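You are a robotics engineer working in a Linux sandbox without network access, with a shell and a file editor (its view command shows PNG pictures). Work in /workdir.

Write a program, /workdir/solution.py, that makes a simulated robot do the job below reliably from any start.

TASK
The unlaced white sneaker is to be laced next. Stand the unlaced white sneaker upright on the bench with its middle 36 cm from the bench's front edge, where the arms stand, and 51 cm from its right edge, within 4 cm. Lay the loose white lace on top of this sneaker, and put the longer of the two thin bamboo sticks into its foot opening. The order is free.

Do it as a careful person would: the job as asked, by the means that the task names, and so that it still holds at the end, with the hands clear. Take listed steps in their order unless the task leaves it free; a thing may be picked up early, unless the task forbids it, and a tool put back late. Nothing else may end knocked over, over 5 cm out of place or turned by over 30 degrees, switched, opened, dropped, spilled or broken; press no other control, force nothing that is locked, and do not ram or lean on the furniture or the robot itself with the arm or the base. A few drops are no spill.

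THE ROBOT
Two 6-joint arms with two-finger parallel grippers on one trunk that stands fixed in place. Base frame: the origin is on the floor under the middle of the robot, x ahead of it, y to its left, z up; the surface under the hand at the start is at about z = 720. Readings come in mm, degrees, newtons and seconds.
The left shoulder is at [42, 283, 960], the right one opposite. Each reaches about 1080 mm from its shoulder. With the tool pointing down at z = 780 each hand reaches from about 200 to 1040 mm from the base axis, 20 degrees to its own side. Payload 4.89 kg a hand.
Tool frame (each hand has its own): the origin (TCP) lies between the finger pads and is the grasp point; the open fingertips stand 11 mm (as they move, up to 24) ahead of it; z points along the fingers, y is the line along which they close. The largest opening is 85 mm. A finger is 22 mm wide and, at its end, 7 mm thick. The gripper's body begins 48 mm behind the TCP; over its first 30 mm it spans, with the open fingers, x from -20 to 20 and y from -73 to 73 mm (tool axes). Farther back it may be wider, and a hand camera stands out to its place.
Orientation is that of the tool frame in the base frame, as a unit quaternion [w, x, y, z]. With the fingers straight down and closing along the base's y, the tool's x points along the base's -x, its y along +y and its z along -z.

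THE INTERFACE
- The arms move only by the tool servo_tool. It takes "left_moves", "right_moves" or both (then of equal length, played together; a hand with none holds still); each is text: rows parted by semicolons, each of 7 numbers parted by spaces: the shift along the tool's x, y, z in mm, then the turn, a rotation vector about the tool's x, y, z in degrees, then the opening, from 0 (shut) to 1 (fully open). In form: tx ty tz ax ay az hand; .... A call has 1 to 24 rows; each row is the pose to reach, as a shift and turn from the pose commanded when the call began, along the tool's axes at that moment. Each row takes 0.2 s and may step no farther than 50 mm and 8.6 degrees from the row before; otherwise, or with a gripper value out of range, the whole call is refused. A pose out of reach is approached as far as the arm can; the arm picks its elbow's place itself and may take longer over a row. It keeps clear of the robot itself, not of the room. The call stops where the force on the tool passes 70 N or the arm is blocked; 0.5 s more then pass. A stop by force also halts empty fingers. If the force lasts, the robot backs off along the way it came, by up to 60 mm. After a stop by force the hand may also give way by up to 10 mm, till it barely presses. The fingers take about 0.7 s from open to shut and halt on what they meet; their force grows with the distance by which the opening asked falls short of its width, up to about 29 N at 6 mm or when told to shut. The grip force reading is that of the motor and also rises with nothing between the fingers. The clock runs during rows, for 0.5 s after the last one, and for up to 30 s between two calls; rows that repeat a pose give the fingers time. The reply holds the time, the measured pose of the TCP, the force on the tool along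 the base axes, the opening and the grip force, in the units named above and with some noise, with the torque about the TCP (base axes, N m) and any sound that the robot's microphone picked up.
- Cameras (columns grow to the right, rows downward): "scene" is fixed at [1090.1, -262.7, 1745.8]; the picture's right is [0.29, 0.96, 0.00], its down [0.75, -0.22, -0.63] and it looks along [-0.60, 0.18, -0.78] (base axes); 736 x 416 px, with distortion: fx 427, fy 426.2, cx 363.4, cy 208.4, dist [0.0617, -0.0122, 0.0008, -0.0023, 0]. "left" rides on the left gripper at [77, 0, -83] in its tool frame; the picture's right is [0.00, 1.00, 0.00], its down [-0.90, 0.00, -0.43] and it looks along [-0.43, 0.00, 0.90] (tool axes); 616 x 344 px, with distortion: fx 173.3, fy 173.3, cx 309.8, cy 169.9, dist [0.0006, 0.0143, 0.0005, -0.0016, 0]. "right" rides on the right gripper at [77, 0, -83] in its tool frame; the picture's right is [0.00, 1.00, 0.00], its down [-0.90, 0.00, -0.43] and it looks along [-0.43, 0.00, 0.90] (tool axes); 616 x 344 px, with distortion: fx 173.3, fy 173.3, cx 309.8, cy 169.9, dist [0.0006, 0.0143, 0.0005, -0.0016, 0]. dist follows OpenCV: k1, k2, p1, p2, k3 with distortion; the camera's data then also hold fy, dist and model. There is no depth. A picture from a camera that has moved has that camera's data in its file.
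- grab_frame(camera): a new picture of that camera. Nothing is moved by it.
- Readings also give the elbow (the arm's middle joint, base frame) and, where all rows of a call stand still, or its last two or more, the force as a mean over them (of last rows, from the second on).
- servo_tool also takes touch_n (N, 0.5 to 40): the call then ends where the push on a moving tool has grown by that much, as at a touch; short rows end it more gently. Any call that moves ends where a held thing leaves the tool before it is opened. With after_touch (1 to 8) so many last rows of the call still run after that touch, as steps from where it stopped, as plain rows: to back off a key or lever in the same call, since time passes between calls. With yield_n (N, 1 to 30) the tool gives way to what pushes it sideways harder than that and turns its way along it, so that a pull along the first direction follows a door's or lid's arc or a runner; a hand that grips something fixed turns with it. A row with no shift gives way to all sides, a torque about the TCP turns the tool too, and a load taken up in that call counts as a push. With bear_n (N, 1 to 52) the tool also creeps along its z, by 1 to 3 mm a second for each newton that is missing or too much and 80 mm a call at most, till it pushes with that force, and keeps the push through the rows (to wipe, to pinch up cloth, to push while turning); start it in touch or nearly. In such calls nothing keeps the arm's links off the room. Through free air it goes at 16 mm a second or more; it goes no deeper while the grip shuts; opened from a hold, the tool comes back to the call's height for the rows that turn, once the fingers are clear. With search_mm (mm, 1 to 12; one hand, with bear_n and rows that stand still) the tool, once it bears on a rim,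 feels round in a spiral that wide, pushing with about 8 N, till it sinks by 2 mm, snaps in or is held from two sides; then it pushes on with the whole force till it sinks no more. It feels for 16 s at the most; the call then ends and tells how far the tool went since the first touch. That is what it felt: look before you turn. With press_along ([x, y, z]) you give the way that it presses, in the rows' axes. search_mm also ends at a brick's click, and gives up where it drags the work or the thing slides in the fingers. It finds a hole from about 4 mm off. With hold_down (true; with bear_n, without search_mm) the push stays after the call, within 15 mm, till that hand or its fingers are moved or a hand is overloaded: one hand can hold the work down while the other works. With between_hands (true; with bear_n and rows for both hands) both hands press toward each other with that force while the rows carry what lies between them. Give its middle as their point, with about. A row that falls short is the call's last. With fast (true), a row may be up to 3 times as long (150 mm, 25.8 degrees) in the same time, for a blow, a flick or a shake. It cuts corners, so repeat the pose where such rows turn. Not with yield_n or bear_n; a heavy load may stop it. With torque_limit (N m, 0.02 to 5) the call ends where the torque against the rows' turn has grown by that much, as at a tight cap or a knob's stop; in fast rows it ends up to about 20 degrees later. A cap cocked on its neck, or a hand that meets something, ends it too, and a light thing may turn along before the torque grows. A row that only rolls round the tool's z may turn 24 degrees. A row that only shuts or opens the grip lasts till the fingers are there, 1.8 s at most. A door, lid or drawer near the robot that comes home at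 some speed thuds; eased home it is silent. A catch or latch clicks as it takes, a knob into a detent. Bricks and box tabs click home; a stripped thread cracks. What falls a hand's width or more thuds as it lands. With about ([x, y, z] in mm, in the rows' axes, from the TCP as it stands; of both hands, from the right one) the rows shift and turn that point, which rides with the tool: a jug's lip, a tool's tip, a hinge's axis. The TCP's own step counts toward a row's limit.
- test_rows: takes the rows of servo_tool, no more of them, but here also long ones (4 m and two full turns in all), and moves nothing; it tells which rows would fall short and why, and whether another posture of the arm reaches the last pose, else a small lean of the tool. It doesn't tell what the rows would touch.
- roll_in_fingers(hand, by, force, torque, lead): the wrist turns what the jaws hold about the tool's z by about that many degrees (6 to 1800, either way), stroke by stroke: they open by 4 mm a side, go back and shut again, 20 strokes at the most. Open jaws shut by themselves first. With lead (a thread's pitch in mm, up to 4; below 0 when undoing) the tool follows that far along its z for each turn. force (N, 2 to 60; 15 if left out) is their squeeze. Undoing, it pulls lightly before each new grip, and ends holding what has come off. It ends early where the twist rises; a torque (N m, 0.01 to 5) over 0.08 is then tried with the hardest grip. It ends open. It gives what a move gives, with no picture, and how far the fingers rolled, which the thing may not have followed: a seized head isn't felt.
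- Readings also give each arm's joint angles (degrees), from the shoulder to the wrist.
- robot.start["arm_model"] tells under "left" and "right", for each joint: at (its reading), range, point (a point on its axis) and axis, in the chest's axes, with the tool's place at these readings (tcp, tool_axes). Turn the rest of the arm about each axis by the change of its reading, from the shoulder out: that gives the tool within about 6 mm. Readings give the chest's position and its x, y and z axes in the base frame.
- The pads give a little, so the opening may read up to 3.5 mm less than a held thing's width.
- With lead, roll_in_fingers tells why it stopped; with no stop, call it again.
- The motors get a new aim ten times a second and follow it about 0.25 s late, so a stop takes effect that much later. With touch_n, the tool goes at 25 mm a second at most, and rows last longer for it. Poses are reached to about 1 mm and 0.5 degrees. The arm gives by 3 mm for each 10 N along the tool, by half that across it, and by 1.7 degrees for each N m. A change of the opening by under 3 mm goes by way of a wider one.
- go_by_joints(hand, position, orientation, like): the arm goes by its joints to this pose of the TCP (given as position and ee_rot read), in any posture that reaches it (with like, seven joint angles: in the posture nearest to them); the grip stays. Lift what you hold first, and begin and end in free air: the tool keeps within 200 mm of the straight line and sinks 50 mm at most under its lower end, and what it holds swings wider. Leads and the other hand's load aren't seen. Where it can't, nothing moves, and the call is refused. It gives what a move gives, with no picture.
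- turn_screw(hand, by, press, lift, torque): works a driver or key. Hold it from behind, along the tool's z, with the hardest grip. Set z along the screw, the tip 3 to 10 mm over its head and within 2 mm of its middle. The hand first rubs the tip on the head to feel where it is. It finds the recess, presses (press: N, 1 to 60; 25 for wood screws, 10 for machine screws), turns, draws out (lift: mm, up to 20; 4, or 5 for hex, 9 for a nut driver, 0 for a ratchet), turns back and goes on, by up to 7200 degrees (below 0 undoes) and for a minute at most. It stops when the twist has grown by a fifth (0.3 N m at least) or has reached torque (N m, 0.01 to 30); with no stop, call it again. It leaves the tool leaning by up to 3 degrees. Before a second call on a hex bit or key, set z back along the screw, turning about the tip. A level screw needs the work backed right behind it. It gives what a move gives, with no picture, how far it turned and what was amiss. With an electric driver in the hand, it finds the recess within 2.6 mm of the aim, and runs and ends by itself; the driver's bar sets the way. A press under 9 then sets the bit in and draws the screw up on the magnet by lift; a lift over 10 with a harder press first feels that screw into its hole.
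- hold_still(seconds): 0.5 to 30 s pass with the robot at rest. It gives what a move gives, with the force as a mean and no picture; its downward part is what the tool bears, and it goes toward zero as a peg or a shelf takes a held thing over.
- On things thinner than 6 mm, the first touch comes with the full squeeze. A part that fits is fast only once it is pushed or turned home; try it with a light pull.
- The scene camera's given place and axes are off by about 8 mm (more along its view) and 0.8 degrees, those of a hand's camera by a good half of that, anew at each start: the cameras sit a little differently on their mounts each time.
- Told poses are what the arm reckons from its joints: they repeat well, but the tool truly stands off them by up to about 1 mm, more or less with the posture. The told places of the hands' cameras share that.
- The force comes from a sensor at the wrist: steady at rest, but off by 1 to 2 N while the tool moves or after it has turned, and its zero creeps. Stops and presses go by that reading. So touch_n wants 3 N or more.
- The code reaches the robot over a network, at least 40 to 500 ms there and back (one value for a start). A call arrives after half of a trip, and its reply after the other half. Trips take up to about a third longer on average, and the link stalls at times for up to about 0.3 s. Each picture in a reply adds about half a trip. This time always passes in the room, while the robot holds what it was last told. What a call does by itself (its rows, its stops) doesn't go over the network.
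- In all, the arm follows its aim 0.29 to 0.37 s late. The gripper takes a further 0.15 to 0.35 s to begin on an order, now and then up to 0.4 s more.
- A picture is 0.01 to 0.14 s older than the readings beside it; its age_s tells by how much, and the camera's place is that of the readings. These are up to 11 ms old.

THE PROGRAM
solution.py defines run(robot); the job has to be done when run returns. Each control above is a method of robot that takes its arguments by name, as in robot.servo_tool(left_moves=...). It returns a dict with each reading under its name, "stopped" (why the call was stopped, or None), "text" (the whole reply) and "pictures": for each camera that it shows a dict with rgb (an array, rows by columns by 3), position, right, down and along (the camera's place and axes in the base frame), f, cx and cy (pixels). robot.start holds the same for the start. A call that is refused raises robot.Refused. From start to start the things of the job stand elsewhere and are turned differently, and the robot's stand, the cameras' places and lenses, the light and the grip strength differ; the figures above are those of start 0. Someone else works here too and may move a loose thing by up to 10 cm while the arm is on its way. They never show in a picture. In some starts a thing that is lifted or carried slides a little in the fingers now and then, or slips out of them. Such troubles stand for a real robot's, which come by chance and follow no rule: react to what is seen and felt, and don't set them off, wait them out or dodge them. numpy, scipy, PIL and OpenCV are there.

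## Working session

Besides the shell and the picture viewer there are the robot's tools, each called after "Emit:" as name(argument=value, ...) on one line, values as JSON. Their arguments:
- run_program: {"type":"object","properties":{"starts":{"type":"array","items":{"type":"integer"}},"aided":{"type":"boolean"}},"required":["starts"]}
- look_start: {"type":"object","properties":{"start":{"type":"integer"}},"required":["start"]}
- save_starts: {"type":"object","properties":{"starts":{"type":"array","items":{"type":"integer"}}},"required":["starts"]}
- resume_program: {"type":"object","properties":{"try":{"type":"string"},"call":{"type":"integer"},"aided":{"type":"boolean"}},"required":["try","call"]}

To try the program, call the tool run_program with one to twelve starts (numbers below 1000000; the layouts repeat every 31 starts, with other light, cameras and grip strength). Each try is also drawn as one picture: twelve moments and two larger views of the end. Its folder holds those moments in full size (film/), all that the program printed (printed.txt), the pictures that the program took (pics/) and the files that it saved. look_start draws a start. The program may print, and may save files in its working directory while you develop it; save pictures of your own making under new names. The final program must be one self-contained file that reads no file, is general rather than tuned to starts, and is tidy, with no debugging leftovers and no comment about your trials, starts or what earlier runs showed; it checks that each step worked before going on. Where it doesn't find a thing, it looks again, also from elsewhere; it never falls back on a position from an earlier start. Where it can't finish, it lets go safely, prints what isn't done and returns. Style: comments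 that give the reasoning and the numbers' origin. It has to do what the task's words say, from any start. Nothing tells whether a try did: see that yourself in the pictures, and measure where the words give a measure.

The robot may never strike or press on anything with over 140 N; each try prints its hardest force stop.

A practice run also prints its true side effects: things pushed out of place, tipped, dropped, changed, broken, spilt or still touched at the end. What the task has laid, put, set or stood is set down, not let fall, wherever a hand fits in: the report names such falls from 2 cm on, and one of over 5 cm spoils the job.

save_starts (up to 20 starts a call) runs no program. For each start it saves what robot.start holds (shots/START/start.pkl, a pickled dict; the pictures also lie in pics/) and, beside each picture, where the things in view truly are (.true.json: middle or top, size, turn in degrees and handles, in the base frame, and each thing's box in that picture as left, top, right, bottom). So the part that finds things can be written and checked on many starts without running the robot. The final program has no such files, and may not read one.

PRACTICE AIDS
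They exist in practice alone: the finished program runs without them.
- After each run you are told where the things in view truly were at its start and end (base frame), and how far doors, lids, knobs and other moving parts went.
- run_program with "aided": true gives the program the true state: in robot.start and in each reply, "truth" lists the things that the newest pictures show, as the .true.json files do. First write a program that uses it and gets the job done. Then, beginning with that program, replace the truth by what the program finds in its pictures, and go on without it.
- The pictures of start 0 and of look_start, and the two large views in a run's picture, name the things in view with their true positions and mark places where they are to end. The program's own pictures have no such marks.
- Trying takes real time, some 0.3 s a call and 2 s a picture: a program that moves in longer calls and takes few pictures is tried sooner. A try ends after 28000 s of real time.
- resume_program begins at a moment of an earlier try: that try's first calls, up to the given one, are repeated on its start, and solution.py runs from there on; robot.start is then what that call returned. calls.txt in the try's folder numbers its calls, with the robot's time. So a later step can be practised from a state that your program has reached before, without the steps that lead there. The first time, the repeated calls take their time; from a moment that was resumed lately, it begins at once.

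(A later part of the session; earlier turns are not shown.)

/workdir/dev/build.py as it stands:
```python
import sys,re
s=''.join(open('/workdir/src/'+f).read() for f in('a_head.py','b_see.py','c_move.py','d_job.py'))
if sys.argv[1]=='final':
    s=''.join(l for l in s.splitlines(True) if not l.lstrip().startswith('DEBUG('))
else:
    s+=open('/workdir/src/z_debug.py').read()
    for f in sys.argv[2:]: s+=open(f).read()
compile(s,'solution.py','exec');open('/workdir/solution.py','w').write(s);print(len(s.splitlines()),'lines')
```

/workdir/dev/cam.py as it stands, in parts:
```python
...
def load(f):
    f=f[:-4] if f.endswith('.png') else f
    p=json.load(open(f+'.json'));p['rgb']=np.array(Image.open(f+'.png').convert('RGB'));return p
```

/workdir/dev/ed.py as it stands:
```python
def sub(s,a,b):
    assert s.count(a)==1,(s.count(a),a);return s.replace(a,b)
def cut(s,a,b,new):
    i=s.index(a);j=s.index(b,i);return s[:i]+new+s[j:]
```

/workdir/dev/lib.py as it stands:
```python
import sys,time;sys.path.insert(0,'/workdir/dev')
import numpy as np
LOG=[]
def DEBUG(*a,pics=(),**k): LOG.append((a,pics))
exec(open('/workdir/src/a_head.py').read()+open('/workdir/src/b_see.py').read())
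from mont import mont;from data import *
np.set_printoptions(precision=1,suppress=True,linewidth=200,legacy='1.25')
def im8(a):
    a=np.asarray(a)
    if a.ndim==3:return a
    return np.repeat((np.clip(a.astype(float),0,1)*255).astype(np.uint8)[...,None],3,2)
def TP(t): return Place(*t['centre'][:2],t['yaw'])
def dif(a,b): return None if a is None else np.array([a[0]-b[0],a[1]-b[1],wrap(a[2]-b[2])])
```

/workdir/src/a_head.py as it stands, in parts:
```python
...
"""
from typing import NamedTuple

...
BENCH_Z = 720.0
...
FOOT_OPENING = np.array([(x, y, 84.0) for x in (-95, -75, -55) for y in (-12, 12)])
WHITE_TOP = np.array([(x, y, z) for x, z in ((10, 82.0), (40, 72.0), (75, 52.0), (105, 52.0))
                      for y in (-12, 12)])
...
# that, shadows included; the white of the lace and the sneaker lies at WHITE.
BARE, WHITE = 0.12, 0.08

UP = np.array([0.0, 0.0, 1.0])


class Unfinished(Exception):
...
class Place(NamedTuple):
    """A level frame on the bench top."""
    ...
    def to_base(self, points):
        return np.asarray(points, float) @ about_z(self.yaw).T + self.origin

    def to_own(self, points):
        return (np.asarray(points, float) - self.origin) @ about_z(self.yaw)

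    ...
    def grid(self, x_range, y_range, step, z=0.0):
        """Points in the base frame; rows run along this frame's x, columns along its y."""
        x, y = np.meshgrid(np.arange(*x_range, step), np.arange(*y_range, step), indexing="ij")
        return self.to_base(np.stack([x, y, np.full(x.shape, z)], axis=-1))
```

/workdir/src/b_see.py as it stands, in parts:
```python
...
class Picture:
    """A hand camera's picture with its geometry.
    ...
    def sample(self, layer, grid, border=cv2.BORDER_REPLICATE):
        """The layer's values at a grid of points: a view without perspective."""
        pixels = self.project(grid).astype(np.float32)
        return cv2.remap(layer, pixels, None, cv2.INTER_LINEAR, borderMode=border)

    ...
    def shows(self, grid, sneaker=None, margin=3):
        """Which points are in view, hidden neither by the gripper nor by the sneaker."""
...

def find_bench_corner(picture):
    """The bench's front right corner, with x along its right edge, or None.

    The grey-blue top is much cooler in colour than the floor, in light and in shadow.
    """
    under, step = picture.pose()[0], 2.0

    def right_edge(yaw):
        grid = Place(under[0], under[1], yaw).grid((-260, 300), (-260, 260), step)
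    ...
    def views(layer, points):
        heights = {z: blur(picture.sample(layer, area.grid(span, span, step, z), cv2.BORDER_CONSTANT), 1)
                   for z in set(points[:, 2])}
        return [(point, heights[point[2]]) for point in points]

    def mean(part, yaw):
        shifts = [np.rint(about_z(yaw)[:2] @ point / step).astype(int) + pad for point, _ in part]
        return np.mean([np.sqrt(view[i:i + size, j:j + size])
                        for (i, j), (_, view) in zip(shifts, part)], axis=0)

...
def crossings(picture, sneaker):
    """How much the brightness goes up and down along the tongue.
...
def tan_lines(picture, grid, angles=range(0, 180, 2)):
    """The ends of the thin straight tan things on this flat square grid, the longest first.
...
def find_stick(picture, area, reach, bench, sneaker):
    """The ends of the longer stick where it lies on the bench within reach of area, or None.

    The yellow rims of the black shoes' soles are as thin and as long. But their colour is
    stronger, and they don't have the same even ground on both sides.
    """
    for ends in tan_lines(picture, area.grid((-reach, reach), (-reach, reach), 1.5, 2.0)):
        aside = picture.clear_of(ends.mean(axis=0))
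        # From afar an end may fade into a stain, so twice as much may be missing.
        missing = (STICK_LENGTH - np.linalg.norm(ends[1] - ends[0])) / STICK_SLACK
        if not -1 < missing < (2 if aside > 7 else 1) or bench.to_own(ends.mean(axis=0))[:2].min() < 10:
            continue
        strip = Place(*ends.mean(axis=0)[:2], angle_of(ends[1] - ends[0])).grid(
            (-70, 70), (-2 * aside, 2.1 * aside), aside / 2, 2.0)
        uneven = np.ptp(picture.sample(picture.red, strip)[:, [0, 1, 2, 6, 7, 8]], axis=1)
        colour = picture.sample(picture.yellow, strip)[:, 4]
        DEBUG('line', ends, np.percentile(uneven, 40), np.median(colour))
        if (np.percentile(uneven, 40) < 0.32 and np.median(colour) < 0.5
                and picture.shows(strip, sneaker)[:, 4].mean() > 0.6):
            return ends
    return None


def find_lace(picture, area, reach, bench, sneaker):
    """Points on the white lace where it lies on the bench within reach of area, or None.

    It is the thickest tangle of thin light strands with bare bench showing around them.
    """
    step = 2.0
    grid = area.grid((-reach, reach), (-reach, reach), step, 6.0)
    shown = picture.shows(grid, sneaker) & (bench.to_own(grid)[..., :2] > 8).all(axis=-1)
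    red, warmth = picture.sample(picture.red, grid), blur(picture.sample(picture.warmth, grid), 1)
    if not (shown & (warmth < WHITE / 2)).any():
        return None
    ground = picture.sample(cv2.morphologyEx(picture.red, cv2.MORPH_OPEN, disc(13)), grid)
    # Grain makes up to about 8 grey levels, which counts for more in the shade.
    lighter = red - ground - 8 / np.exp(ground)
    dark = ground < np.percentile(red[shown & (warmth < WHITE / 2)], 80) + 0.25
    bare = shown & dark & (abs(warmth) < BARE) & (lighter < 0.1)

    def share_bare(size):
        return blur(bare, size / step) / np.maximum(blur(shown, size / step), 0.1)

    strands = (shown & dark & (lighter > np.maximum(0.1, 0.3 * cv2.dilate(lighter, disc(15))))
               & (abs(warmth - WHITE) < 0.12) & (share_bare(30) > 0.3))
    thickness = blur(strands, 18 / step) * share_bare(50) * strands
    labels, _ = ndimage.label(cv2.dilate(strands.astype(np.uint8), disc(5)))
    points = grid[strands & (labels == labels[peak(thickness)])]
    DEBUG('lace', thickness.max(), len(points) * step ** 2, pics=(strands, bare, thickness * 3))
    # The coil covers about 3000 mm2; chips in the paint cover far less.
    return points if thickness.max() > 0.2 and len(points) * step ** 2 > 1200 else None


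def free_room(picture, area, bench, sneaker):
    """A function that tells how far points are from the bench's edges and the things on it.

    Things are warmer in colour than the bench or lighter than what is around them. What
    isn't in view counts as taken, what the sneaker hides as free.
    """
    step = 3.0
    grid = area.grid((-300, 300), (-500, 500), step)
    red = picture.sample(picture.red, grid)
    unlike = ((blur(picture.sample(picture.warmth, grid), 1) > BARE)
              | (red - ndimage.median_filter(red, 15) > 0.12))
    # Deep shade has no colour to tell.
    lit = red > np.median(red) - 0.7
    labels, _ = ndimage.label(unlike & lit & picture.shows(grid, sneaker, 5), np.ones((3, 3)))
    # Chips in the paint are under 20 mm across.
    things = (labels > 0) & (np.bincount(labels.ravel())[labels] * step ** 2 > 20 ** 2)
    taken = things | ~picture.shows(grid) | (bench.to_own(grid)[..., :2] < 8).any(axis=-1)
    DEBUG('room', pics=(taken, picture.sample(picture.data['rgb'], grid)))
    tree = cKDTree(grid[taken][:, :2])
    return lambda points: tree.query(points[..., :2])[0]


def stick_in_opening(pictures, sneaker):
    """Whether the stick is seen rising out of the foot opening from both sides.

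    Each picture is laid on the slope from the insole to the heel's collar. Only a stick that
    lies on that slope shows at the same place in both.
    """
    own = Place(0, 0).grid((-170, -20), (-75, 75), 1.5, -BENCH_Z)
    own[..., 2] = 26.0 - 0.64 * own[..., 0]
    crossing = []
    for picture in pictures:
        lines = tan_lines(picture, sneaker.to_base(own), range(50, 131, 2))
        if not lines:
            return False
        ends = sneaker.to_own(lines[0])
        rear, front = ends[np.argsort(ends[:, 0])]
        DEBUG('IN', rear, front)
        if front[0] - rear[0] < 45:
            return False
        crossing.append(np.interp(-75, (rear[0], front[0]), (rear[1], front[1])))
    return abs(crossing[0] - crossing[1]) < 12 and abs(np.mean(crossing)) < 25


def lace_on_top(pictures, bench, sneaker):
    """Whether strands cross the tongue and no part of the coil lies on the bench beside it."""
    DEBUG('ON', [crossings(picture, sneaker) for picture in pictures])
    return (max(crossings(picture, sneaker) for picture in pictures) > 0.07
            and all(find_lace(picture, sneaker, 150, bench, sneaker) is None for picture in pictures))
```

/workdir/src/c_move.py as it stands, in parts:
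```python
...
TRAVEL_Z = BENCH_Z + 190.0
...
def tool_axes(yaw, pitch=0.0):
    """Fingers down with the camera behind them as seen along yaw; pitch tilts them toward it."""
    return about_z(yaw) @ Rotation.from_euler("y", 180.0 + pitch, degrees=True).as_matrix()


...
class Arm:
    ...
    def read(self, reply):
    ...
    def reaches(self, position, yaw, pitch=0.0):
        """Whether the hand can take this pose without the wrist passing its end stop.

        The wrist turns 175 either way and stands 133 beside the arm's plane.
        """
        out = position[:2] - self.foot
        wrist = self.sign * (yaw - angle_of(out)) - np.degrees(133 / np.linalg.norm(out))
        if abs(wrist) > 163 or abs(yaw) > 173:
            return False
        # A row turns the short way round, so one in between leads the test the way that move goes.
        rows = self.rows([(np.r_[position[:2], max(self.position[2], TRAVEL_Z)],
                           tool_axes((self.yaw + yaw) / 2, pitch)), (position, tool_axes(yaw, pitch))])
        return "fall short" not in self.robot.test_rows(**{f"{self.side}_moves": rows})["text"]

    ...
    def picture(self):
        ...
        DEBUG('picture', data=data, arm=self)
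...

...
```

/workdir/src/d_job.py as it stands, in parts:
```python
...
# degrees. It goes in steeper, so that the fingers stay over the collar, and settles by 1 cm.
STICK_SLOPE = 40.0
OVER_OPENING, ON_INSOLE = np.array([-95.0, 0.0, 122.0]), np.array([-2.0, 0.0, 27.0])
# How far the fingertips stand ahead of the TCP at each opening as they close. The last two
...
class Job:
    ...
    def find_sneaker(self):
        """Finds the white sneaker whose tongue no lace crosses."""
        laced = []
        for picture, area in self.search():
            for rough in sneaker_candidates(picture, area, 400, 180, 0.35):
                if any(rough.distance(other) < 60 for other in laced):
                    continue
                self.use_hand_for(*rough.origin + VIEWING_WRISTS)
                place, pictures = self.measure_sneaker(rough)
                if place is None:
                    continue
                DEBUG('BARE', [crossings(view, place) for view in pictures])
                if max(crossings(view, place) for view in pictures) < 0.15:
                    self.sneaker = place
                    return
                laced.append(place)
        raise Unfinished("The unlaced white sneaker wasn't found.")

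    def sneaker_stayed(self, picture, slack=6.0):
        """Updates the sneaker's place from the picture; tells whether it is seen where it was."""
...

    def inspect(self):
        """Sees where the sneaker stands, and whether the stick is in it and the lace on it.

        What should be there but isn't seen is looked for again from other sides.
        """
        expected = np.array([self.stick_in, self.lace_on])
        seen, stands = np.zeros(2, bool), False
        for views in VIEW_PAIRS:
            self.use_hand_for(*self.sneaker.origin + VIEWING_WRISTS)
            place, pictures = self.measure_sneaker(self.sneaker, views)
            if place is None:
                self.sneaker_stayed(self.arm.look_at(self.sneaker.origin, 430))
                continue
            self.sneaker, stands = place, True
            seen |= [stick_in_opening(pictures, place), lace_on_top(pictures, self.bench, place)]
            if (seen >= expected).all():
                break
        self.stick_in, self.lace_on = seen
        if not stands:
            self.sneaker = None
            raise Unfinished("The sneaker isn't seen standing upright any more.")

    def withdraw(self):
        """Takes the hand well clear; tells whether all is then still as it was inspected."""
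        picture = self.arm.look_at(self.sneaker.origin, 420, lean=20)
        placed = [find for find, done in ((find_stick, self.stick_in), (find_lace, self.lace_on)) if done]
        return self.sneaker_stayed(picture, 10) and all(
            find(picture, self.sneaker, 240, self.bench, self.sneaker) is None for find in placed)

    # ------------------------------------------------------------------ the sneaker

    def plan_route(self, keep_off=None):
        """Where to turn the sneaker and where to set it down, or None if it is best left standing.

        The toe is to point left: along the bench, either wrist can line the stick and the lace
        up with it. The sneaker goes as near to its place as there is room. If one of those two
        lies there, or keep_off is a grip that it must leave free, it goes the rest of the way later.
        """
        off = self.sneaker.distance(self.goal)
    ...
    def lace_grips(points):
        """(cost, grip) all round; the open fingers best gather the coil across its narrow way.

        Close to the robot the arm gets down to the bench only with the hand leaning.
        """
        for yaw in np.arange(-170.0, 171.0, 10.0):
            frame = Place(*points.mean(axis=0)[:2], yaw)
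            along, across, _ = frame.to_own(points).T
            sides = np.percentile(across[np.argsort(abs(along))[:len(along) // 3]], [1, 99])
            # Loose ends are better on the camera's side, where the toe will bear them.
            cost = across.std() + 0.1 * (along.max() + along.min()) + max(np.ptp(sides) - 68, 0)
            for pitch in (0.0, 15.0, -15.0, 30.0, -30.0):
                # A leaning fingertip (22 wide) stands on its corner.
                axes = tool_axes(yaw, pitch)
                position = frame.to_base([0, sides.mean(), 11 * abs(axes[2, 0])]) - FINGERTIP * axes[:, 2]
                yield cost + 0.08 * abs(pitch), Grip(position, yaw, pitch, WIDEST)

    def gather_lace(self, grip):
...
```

View /tmp/a.png

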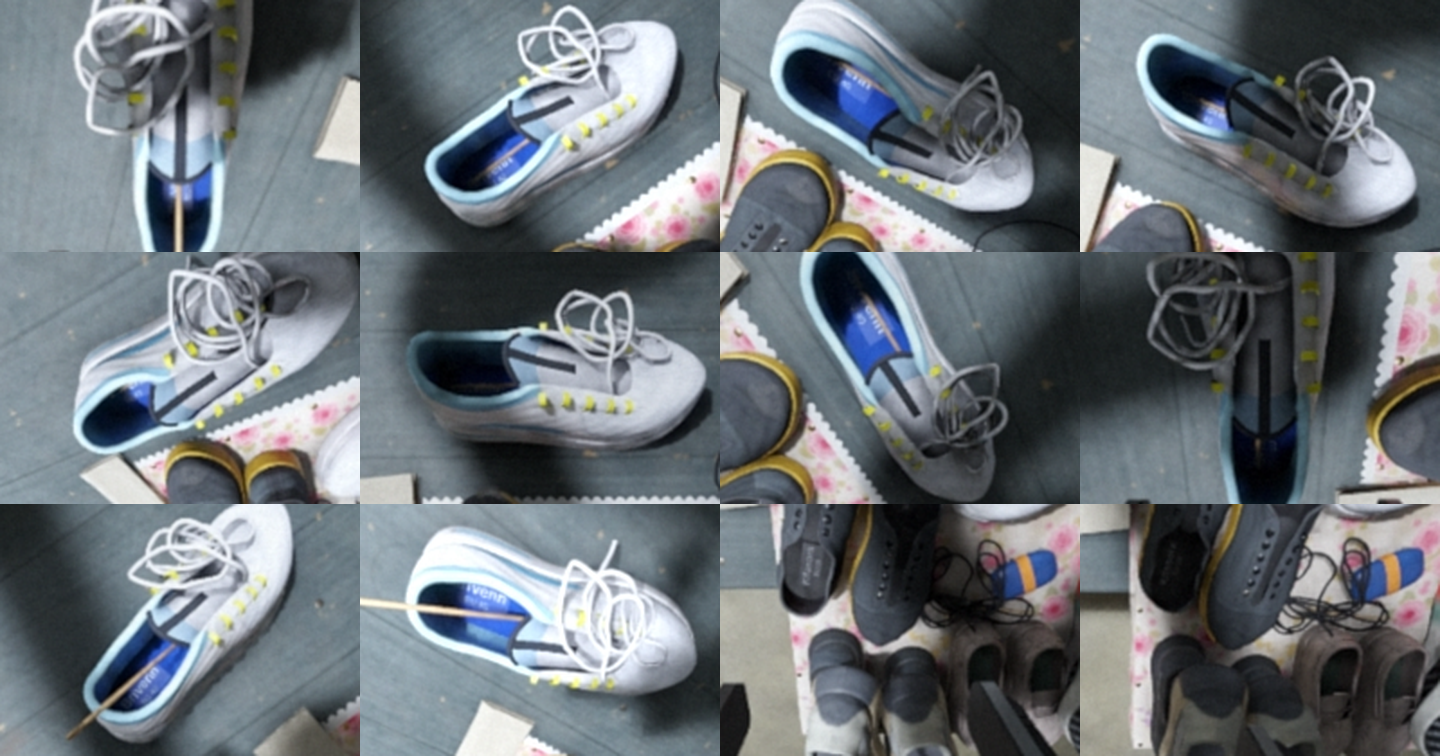

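```bash
cd /workdir; cat > /tmp/e.py <<'E'
import sys;sys.path.insert(0,'dev')
from ed import *
s=open('src/b_see.py').read()
s=sub(s,'''def find_bench_corner(picture):''','''def on_bench(points, bench):
    """Which points are on the part of the bench that the arms reach, its front 650."""
    x, y, _ = np.moveaxis(bench.to_own(points), -1, 0)
    return (x > 8) & (x < 650) & (y > 8)


def find_bench_corner(picture):''')
s=sub(s,"or bench.to_own(ends.mean(axis=0))[:2].min() < 10:","or not on_bench(ends.mean(axis=0), bench):")
s=sub(s,"def find_lace(picture, area, reach, bench, sneaker):","def find_lace(picture, area, reach, bench, sneaker, share=0.4):")
s=sub(s,'''    It is the thickest tangle of thin light strands with bare bench showing around them.
''','''    It is the thickest tangle of thin light strands with bare bench showing around them. At
    least this share of the coil's 3000 mm2 has to show; chips in the paint cover far less.
''')
s=sub(s,"picture.shows(grid, sneaker) & (bench.to_own(grid)[..., :2] > 8).all(axis=-1)","picture.shows(grid, sneaker) & on_bench(grid, bench)")
s=sub(s,'''    # The coil covers about 3000 mm2; chips in the paint cover far less.
''','')
s=sub(s,"step ** 2 > 1200 else","step ** 2 > 3000 * share else")
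s=sub(s,"| (bench.to_own(grid)[..., :2] < 8).any(axis=-1)","| ~on_bench(grid, bench)")
s=s[:s.index('def stick_in_opening')]+'''def stick_in_opening(pictures, sneaker):
    """Whether the stick is seen in the foot opening from both sides.

    Each picture is laid on the slope from the insole to the heel's collar, and on the insole
    itself, in case the stick has slid all the way in. Only a stick that lies on such a plane
    shows at the same place in both.
    """
    own = Place(0, 0).grid((-170, -20), (-75, 75), 1.5, -BENCH_Z)

    def off_middle(picture):
        lines = tan_lines(picture, sneaker.to_base(own), range(50, 131, 2))
        if not lines:
            return np.nan
        ends = sneaker.to_own(lines[0])
        x, y, _ = ends[np.argsort(ends[:, 0])].T
        DEBUG('IN', x, y)
        return np.interp(-75, x, y) if x[1] - x[0] > 45 else np.nan

    for slope in (0.64, 0.0):
        own[..., 2] = 27.0 - slope * own[..., 0]
        first, second = map(off_middle, pictures)
        if abs(first - second) < 12 and abs(first + second) / 2 < 25:
            return True
    return False


def lace_fell(picture, bench, sneaker):
    """Whether most of the coil shows beside the sneaker, and not just turns that overhang it."""
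    return find_lace(picture, sneaker, 200, bench, sneaker, share=0.7) is not None


def lace_on_top(pictures, bench, sneaker):
    """Whether strands cross the tongue, and more of them than the end of a fallen coil."""
    DEBUG('ON', [crossings(picture, sneaker) for picture in pictures])
    return (max(crossings(picture, sneaker) for picture in pictures) > CROSSED
            and not any(lace_fell(picture, bench, sneaker) for picture in pictures))

'''
open('src/b_see.py','w').write(s)

s=open('src/a_head.py').read()
s=sub(s,'''BARE, WHITE = 0.12, 0.08
''','''BARE, WHITE = 0.12, 0.08
# Along a bare tongue the brightness varies by 0.05 at most. The loose white lace makes that
# 0.09 or more, the other white sneaker's black lacing over 0.3.
CROSSED, LACED = 0.07, 0.15
''')
open('src/a_head.py','w').write(s)

s=open('src/c_move.py').read()
s=sub(s,'''        """Whether the hand can take this pose without the wrist passing its end stop.
''','''        """Whether the hand can go in along its fingers to this pose, short of the wrist's end stops.
''')
s=cut(s,"        rows = self.rows([(np.r_","        return \"fall short\"",'''        axes = tool_axes(yaw, pitch)
        way_in = [(position - back * axes[:, 2], axes) for back in (120, 60, 0)]
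        rows = self.rows([(np.r_[position[:2], TRAVEL_Z], tool_axes((self.yaw + yaw) / 2, pitch))] + way_in)
''')
open('src/c_move.py','w').write(s)

s=open('src/d_job.py').read()
s=sub(s,"for view in pictures) < 0.15:","for view in pictures) < LACED:")
s=cut(s,"        placed = [find for","\n    # ------------------------------------------------------------------ the sneaker",'''        return (self.sneaker_stayed(picture, 10)
                and not (self.lace_on and lace_fell(picture, self.bench, self.sneaker))
                and not (self.stick_in and find_stick(picture, self.sneaker, 240, self.bench, self.sneaker) is not None))
''')
open('src/d_job.py','w').write(s)
E
python3 /tmp/e.py; cat > /tmp/t.py <<'E'
exec(open('/workdir/dev/lib.py').read())
import pickle
V=pickle.load(open('/workdir/runs/024_start14/views.pkl','rb'))
bench=Place(173.3,-629.2,0)
for k,s in((4,Place(532,-120,90)),(46,Place(481.5,-149.5,106.5)),(48,Place(481.5,-149.5,106.5)),(79,Place(533,51,90)),(81,Place(533,51,90)),(83,Place(533,51,90)),(89,Place(533,51,90)),(93,Place(531,-119,91)),(109,Place(411,-201,106))):
    LOG.clear();P=[Picture(*V[k]),Picture(*V[k+1])]
    print(k,stick_in_opening(P,s),lace_on_top(P,bench,s),[a[1:] for a,_ in LOG if a[0]=='IN'][-2:],[round(a[2]) for a,_ in LOG if a[0]=='lace'])
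E
python3 /tmp/t.py; cat dev/mock.py
```

```text
4 True False [(array([-144.5,  -33.5]), array([-0.6,  0.8])), (array([-144.5,  -33.5]), array([-0.6,  1.8]))] []
46 True True [(array([-143.,  -29.]), array([1.6, 1.2])), (array([-144.5,  -38. ]), array([1.2, 2.1]))] [1672, 308]
48 True True [(array([-143. ,  -51.5]), array([1.1, 2.2])), (array([-143.,  -59.]), array([1. , 1.7]))] [1304, 316]
79 False True [(array([-105.5,  -30.5]), array([5.6, 9.2])), (array([-75.1, -22.7]), array([26.9, 23.3]))] [1848, 504]
81 False True [(array([-126.9,  -82.5]), array([ 5.7, 33.8])), (array([-100.8,  -53.4]), array([10.3,  2.7]))] [1640, 856]
83 True True [(array([-110.3,  -48.8]), array([7.5, 8.6])), (array([-108.8,  -37. ]), array([2.5, 7.6]))] [1640, 876]
89 True True [(array([-89.2, -38.6]), array([2.2, 8.3])), (array([-107.2,  -30.8]), array([5.4, 9.1]))] [592, 1792]
93 False True [(array([-107.,  -32.]), array([7. , 9.2])), (array([-99.1, -36.1]), array([-30.7, -33.4]))] [1744, 424]
109 False True [(array([-107.3,  -26.5]), array([4.2, 8.9])), (array([-82.1, -28.5]), array([27.4, 20.7]))] [1924, 256]
"""Kinematic stand-in that replays recorded pictures, to shake out exceptions."""
import sys,pickle,runpy,os,random,numpy as np
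from scipy.spatial.transform import Rotation as Rot
D=[d[0] for d in pickle.load(open('/workdir/runs/009_start4/views.pkl','rb'))]
POOL=[[0,1,2,3,4,5,6],[11,12,13,14],[16,17,18,19],[22,25,26,27]]
class Mock:
    class Refused(Exception):pass
    def __init__(s,seed,p):
        s.rnd=random.Random(seed);s.pf=p;s.state=0;s.t=0;s.held=None
        s.P={'left':np.array([526,192,1052.]),'right':np.array([510,-232,1143.])};s.R={k:np.diag([-1.,1,-1]) for k in s.P};s.W={k:85.3 for k in s.P};s.start=s.rep()
    def rep(s,stop=None):
        r={'clock':s.t,'stopped':stop}
        for k in s.P:r.update({k+'_position':list(s.P[k]),k+'_ee_rot':list(np.roll(Rot.from_matrix(s.R[k]).as_quat(),1)),k+'_gripper_width':s.W[k],k+'_ft_force':[0,0,0]})
        return r
    def test_rows(s,left_moves=None,right_moves=None):
        return {'text':'would fall short' if s.rnd.random()<s.pf else 'every row is in reach'}
    def hold_still(s,seconds):return s.rep()
    def grab_frame(s,camera):
        c=s.P[camera]+s.R[camera]@[77,0,-83];d=dict(min((D[i] for i in POOL[s.state]),key=lambda d:np.linalg.norm(d['position']-c)))
        if s.rnd.random()<s.pf:d['rgb']=s.rnd.choice([d['rgb']*0+60,d['rgb'][::-1,::-1],s.rnd.choice(D)['rgb']])
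        return {'pictures':{camera:d}}
    def servo_tool(s,left_moves=None,right_moves=None,touch_n=None):
        k='left' if left_moves else 'right';rows=np.array([[float(v) for v in r.split()] for r in (left_moves or right_moves).split(';')])
        d=np.diff(np.vstack([np.zeros(7),rows]),axis=0)
        assert len(rows)<=24 and np.isfinite(rows).all() and 0<=rows[-1,6]<=1
        assert np.linalg.norm(d[:,:3],axis=1).max()<=50,d
        if np.linalg.norm(d[:,3:6],axis=1).max()>8.6:print('rotvec step',np.linalg.norm(d[:,3:6],axis=1).max())
        if s.rnd.random()<s.pf/20:raise s.Refused('mock')
        stop=None;r=rows[-1];s.t+=.2*len(rows)+.8
        if s.rnd.random()<s.pf/2:r=s.rnd.choice(rows);stop='mock stop'
        s.P[k]=s.P[k]+s.R[k]@r[:3];s.R[k]=s.R[k]@Rot.from_rotvec(r[3:6],degrees=True).as_matrix()
        if touch_n and s.W[k]<30 and s.P[k][2]<744:s.P[k][2]=744;stop='touch'
        if r[6]>0 and not .75<r[6]<.8:
            if s.held:s.state=max(s.state,s.held);s.held=None
            s.W[k]=85.3*r[6]
        elif s.W[k]>0 and not s.held:
            s.held=1 if s.P[k][2]>765 else 2 if s.W[k]<25 else 3;s.W[k]=[0,74,3.5,8][s.held]
        elif s.held and s.rnd.random()<s.pf:s.held=None;s.W[k]=85*r[6];stop='the held thing left the tool'
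        return s.rep(stop)
def one(seed):
    os.makedirs('/tmp/mock%d'%seed,exist_ok=True);os.chdir('/tmp/mock%d'%seed)
    m=Mock(seed,[0,.05,.1,.2][min(seed,1+seed%3)]);runpy.run_path('/workdir/solution.py')['run'](m)
if __name__=='__main__':
    for i in range(int(sys.argv[1])):one(i)
```

```bash
cd /workdir; cat > /tmp/e.py <<'E'
import sys;sys.path.insert(0,'dev')
from ed import *
s=open('src/b_see.py').read()
s=cut(s,"    def off_middle(picture):","    return False\n\n\ndef lace_fell",'''    def off_middle(picture):
        """Where the lines that are over 45 long pass the middle of the opening."""
        for ends in map(sneaker.to_own, tan_lines(picture, sneaker.to_base(own), range(50, 131, 2))):
            x, y, _ = ends[np.argsort(ends[:, 0])].T
            if x[1] - x[0] > 45:
                DEBUG('IN', x, y)
                yield np.interp(-75, x, y)

    for slope in (0.64, 0.0):
        own[..., 2] = 27.0 - slope * own[..., 0]
        if any(abs(a - b) < 10 and abs(a + b) / 2 < 22 for a, b in product(*map(off_middle, pictures))):
            return True
''')
open('src/b_see.py','w').write(s)
s=open('src/a_head.py').read()
s=sub(s,"from typing import","from itertools import product\nfrom typing import")
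open('src/a_head.py','w').write(s)
s=open('dev/mock.py').read()
s=sub(s,"2 if s.W[k]<25 else","2 if 18<s.W[k]<25 else")
open('dev/mock.py','w').write(s)
E
python3 /tmp/e.py; cat > dev/pairs.py <<'E'
exec(open('/workdir/dev/lib.py').read())
import pickle,glob,re,collections
from multiprocessing import Pool
def one(d):
    try: V=pickle.load(open(d+'/views.pkl','rb'));L=open(d+'/log.txt').read().split('\n')
    except Exception: return []
    out=[];pics=[];pend=[]
    for l in L:
        if l.startswith('  PIC'):pics.append(int(l.split()[1]))
        if l.startswith('MEASURE [Place') and 'None' not in l: pend.append((pics[-2:],eval(l[8:])[1]))
        if l.startswith('STATE'):
            for ks,s in pend:
                LOG.clear();P=[Picture(*V[k]) for k in ks]
                r=stick_in_opening(P,s);out.append((d.split('/')[-1],ks,"stick isn" not in l,r,[a[1:] for a,_ in LOG if a[0]=='IN']))
            pend=[]
    return out
R=sum(Pool(8).map(one,sorted(glob.glob('/workdir/runs/0[12]*')+glob.glob('/workdir/runs/009*'))),[])
print(collections.Counter((r[2],r[3]) for r in R))
for r in R:
    if r[2]!=r[3]:print(*r[:4],r[4] if '024' not in r[0] else '')
E
python3 dev/pairs.py
```

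```text
Counter({(False, False): 63, (True, True): 58, (False, True): 12, (True, False): 4})
011_start1 [3, 4] False True [(array([-108.3,  -45.4]), array([5.5, 3.2])), (array([-108.4,  -52.9]), array([4.4, 2.6])), (array([-107.,  -59.]), array([5.9, 5. ]))]
011_start10 [10, 11] True False [(array([-76.1, -29.5]), array([38.5, 27.1])), (array([-79.5, -22.7]), array([27.9, 22.7])), (array([-81.5, -36.5]), array([-34. , -35.1]))]
011_start12 [14, 15] True False [(array([-73.3, -24. ]), array([30.2, 26.6])), (array([-114.2,  -58.7]), array([4.7, 2.7]))]
011_start41 [22, 23] True False [(array([-107. ,  -61.5]), array([20.2, 30.1])), (array([-102.1,  -38.5]), array([-24.7, -42.5])), (array([-155.8,  -63. ]), array([31.2, 37. ])), (array([-152.6,  -84.5]), array([-24.2, -35.2])), (array([-116.9,  -58.2]), array([ 5.3, -7.7])), (array([-117.9,  -23.4]), array([-53.8, -55.3])), (array([-76.1, -28.5]), array([15.7,  9.7]))]
017_start41 [10, 11] True False [(array([-104.8,  -56.1]), array([20.8, 29.8])), (array([-98.5, -49.2]), array([-26.3, -39.4])), (array([-144.5,  -47. ]), array([33.9, 34.9])), (array([-150.2,  -86.2]), array([-26.3, -34.2])), (array([-115.5,  -58.3]), array([ 4.6, -8. ])), (array([-76. , -27.9]), array([14.1, 12.1])), (array([-119.4,  -23.4]), array([-53.9, -55.9])), (array([-68. , -21.5]), array([38.3, 37.9]))]
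022_start14 [13, 14] False True [(array([-79.2, -29. ]), array([-29.3, -19.9])), (array([-89.5, -29.9]), array([27.4, 42.8])), (array([-89.2, -23.2]), array([49.5, 50.6])), (array([-102.3,  -54.4]), array([5.1, 3. ])), (array([-84.5, -36.5]), array([-18.8, -17.5])), (array([-81.8, -30. ]), array([14.6,  5.9])), (array([-91.7, -43.8]), array([-34.5, -36.8])), (array([-76., -27.]), array([27.7, 20.6])), (array([-116.1,  -66.2]), array([ 4. , 14.6])), (array([-73.8, -22.8]), array([38.1, 39.8]))]
022_start14 [18, 19] False True [(array([-121.2,  -20.8]), array([65.1, 60.4])), (array([-73.8, -25.4]), array([-27.6, -17.3])), (array([-89.9, -30.2]), array([29.1, 43.7])), (array([-146.4,  -23.5]), array([52.5, 58.1])), (array([-93.5, -45.5]), array([-33.7, -35.8])), (array([-80.4, -28.4]), array([28.3, 21.2])), (array([-81.7, -34.4]), array([14.7,  6.7])), (array([-90.8, -23.3]), array([51.3, 51.5])), (array([-106.2,  -56.5]), array([6.6, 4.2])), (array([-77.2, -29.3]), array([-18.3, -14.9]))]
022_start14 [22, 23] False True [(array([-73.3, -25.7]), array([-26.9, -13.3])), (array([-107.6,  -56.6]), array([9.2, 6.8])), (array([-79.9, -26.2]), array([-14.3,  -9.1])), (array([-83. , -24.5]), array([57.1, 56.9])), (array([-84.3, -24.7]), array([29.7, 23.1])), (array([-86.7, -35.7]), array([-31.8, -33.9])), (array([-83.5, -34.1]), array([14.6, 10.4])), (array([-116.2,  -65.3]), array([ 3.2, 16.1])), (array([-89., -38.]), array([-54.4, -54.4]))]
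023_start14 [4, 5] False True [(array([-101.6,  -42.5]), array([-22.9, -40. ])), (array([-166.8, -117.6]), array([ 0.2, 13.5])), (array([-87.3, -32.1]), array([16.2, 10. ])), (array([-120.5,  -38. ]), array([-53.1, -53.5])), (array([-74.2, -23.7]), array([29.5, 22.6])), (array([-118.2,  -71.7]), array([ 4.9, 16.6])), (array([-108.3,  -55.8]), array([6.3, 4.6])), (array([-82.2, -25.2]), array([52.9, 54.9]))]
023_start14 [34, 35] False True [(array([-82.8, -36. ]), array([-28.5, -18.1])), (array([-81.2, -32.4]), array([30.3, 45.2])), (array([-78.5, -33.5]), array([28.8, 17.2])), (array([-104.6,  -39.7]), array([-22.6, -41.2])), (array([-76.2, -24.1]), array([-15.2,  -8.6])), (array([-104.9,  -55.4]), array([6.4, 3.7])), (array([-80.4, -23.4]), array([54.4, 55.9])), (array([-116.3,  -23.3]), array([-52. , -53.7])), (array([-82. , -22.5]), array([16.9,  9.1])), (array([-116.4,  -60.7]), array([ 5.1, 17.6]))]
024_start14 [79, 80] False True 
024_start14 [83, 84] False True 
024_start14 [89, 90] False True 
024_start14 [109, 110] False True 
024_start14 [126, 127] False True 
024_start14 [130, 131] False True 
```

```bash
cd /workdir; sed -i "s/                DEBUG('IN', x, y)/                DEBUG('IN', x, y, slope, np.median(picture.sample(picture.warmth, sneaker.to_base(np.linspace(*ends, 30))[None])))/" src/b_see.py
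cat > /tmp/t.py <<'E'
s=open('/workdir/dev/pairs.py').read();exec(s[:s.index('for r in R:')])
G=collections.defaultdict(list)
for r in R:
    flat='024' in r[0] and r[1][0]>78
    for x,y,sl,w in r[4]:
        if abs(np.interp(-75,x,y))<22: G['flat' if flat else 'in' if r[2] else 'empty',sl].append(round(float(w),2))
for k in G: print(k,sorted(G[k]))
E
python3 /tmp/t.py
```

```text
Counter({(False, False): 63, (True, True): 58, (False, True): 12, (True, False): 4})
('empty', 0.64) [-0.61, -0.58, -0.49, -0.42, 0.27]
('empty', 0.0) [-0.6, -0.59, -0.54, -0.5, -0.44, -0.42, -0.41, -0.4, -0.4, -0.39, -0.38, -0.36, -0.36, -0.35, -0.34, -0.34, -0.33, -0.33, -0.33, -0.32, -0.31, -0.3, -0.3, -0.3, -0.29, -0.29, -0.28, -0.28, -0.28, -0.28, -0.28, -0.27, -0.27, -0.26, -0.26, -0.26, -0.26, -0.26, -0.26, -0.26, -0.25, -0.25, -0.25, -0.25, -0.25, -0.25, -0.25, -0.25, -0.25, -0.24, -0.23, -0.23, -0.08, -0.06, -0.05, -0.05, -0.04, -0.04, -0.03, -0.03, -0.03, -0.03, -0.03, -0.02, -0.02, -0.02, -0.01, -0.01, -0.01, -0.0, -0.0, 0.01, 0.01, 0.01, 0.01, 0.02, 0.02, 0.02, 0.02, 0.03, 0.04, 0.05, 0.05, 0.05, 0.05, 0.05, 0.05, 0.05, 0.06, 0.06, 0.06, 0.07, 0.08, 0.08, 0.08, 0.08, 0.09, 0.09, 0.09, 0.09, 0.09, 0.09, 0.1, 0.11, 0.11, 0.12, 0.13, 0.13, 0.13, 0.13, 0.14, 0.14]
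('in', 0.64) [0.05, 0.07, 0.21, 0.24, 0.25, 0.25, 0.26, 0.26, 0.26, 0.26, 0.26, 0.26, 0.27, 0.27, 0.27, 0.27, 0.27, 0.27, 0.27, 0.27, 0.27, 0.28, 0.28, 0.28, 0.29, 0.29, 0.29, 0.29, 0.29, 0.29, 0.3, 0.3, 0.3, 0.3, 0.3, 0.3, 0.3, 0.3, 0.31, 0.31, 0.31, 0.31, 0.31, 0.31, 0.31, 0.31, 0.32, 0.32, 0.32, 0.32, 0.32, 0.32, 0.32, 0.32, 0.32, 0.33, 0.33, 0.34, 0.34, 0.34, 0.34, 0.34, 0.34, 0.35, 0.35, 0.35, 0.35, 0.35, 0.35, 0.35, 0.35, 0.35, 0.35, 0.35, 0.35, 0.35, 0.35, 0.35, 0.36, 0.36, 0.36, 0.36, 0.36, 0.36, 0.36, 0.36, 0.36, 0.36, 0.36, 0.36, 0.36, 0.36, 0.37, 0.37, 0.37, 0.37, 0.37, 0.37, 0.37, 0.37, 0.37, 0.38, 0.38, 0.38, 0.38, 0.38, 0.38, 0.38, 0.38, 0.4, 0.4, 0.4, 0.4, 0.4, 0.4, 0.42]
('in', 0.0) [-0.21, -0.2, -0.18, 0.12, 0.15]
('flat', 0.64) [0.01, 0.01, 0.02, 0.03, 0.03, 0.05, 0.06]
('flat', 0.0) [-0.01, -0.0, 0.02, 0.03, 0.03, 0.04, 0.04, 0.05, 0.06, 0.06, 0.06, 0.06, 0.06, 0.07, 0.09, 0.1, 0.11, 0.11, 0.11, 0.12]
```

```bash
cd /workdir; cat > /tmp/e.py <<'E'
import sys;sys.path.insert(0,'dev')
from ed import *
s=open('src/b_see.py').read()
s=cut(s,"def stick_in_opening","def lace_fell",'''def stick_in_opening(pictures, sneaker, slope):
    """Whether the stick is seen from both sides rising at this slope from the insole to the heel.

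    Each picture is laid on that slope. Only what lies on it shows at the same place in both.
    """
    own = Place(0, 0).grid((-170, -20), (-75, 75), 1.5, -BENCH_Z)
    own[..., 2] = INSOLE - np.tan(np.radians(slope)) * own[..., 0]

    def off_middle(picture):
        """Where long lines pass the opening's middle; the insole's bluish label doesn't count."""
        for ends in tan_lines(picture, sneaker.to_base(own), range(50, 131, 2)):
            x, y, _ = np.array(sorted(sneaker.to_own(ends).tolist())).T
            warmth = np.median(picture.sample(picture.warmth, np.linspace(*ends, 30)[None]))
            if x[1] - x[0] > 45 and warmth > -BARE:
                DEBUG('IN', x, y, slope, warmth)
                yield np.interp(-75, x, y)

    return any(abs(a - b) < 12 and abs(a + b) / 2 < 25 for a, b in product(*map(off_middle, pictures)))


''')
open('src/b_see.py','w').write(s)
s=open('src/a_head.py').read()
s=sub(s,"WHITE_TOP = ","INSOLE = 27.0\nWHITE_TOP = ")
open('src/a_head.py','w').write(s)
s=open('src/d_job.py').read()
s=sub(s,'''            seen |= [stick_in_opening(pictures, place), lace_on_top(pictures, self.bench, place)]
''','''            seen |= [any(stick_in_opening(pictures, place, slope) for slope in slopes),
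                     lace_on_top(pictures, self.bench, place)]
''')
s=sub(s,'''        seen, stands = np.zeros(2, bool), False
''','''        seen, stands = np.zeros(2, bool), False
        # A stick that has been put in may slide on till it lies flat on the insole.
        slopes = (RESTING_SLOPE, 0.0) if self.stick_in else (RESTING_SLOPE,)
''')
s=sub(s,"STICK_SLOPE = 40.0","RESTING_SLOPE, STICK_SLOPE = 32.0, 40.0")
s=sub(s,"np.array([-2.0, 0.0, 27.0])","np.array([-2.0, 0.0, INSOLE])")
open('src/d_job.py','w').write(s)
s=open('dev/pairs.py').read()
s=sub(s,"r=stick_in_opening(P,s)","r=stick_in_opening(P,s,32) or stick_in_opening(P,s,0)")
s=sub(s,"r[4] if '024' not in r[0] else ''","r[4] if '024' not in r[0] and r[3] else ''")
open('dev/pairs.py','w').write(s)
E
python3 /tmp/e.py; python3 dev/pairs.py; python3 dev/build.py dev; timeout 500 python3 dev/mock.py 3
```

```text
Counter({(False, False): 69, (True, True): 58, (False, True): 6, (True, False): 4})
011_start10 [10, 11] True False 
011_start12 [14, 15] True False 
011_start41 [22, 23] True False 
017_start41 [10, 11] True False 
024_start14 [79, 80] False True 
024_start14 [83, 84] False True 
024_start14 [89, 90] False True 
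024_start14 [109, 110] False True 
024_start14 [126, 127] False True 
024_start14 [130, 131] False True 
1125 lines
Done: the sneaker stands at its place, with the stick in it and the lace on top.
rounds 4
The unlaced white sneaker wasn't found.
Not finished: the sneaker isn't at its place; the stick isn't in the foot opening; the lace isn't on the sneaker.
rounds 0
Done: the sneaker stands at its place, with the stick in it and the lace on top.
rounds 6
```

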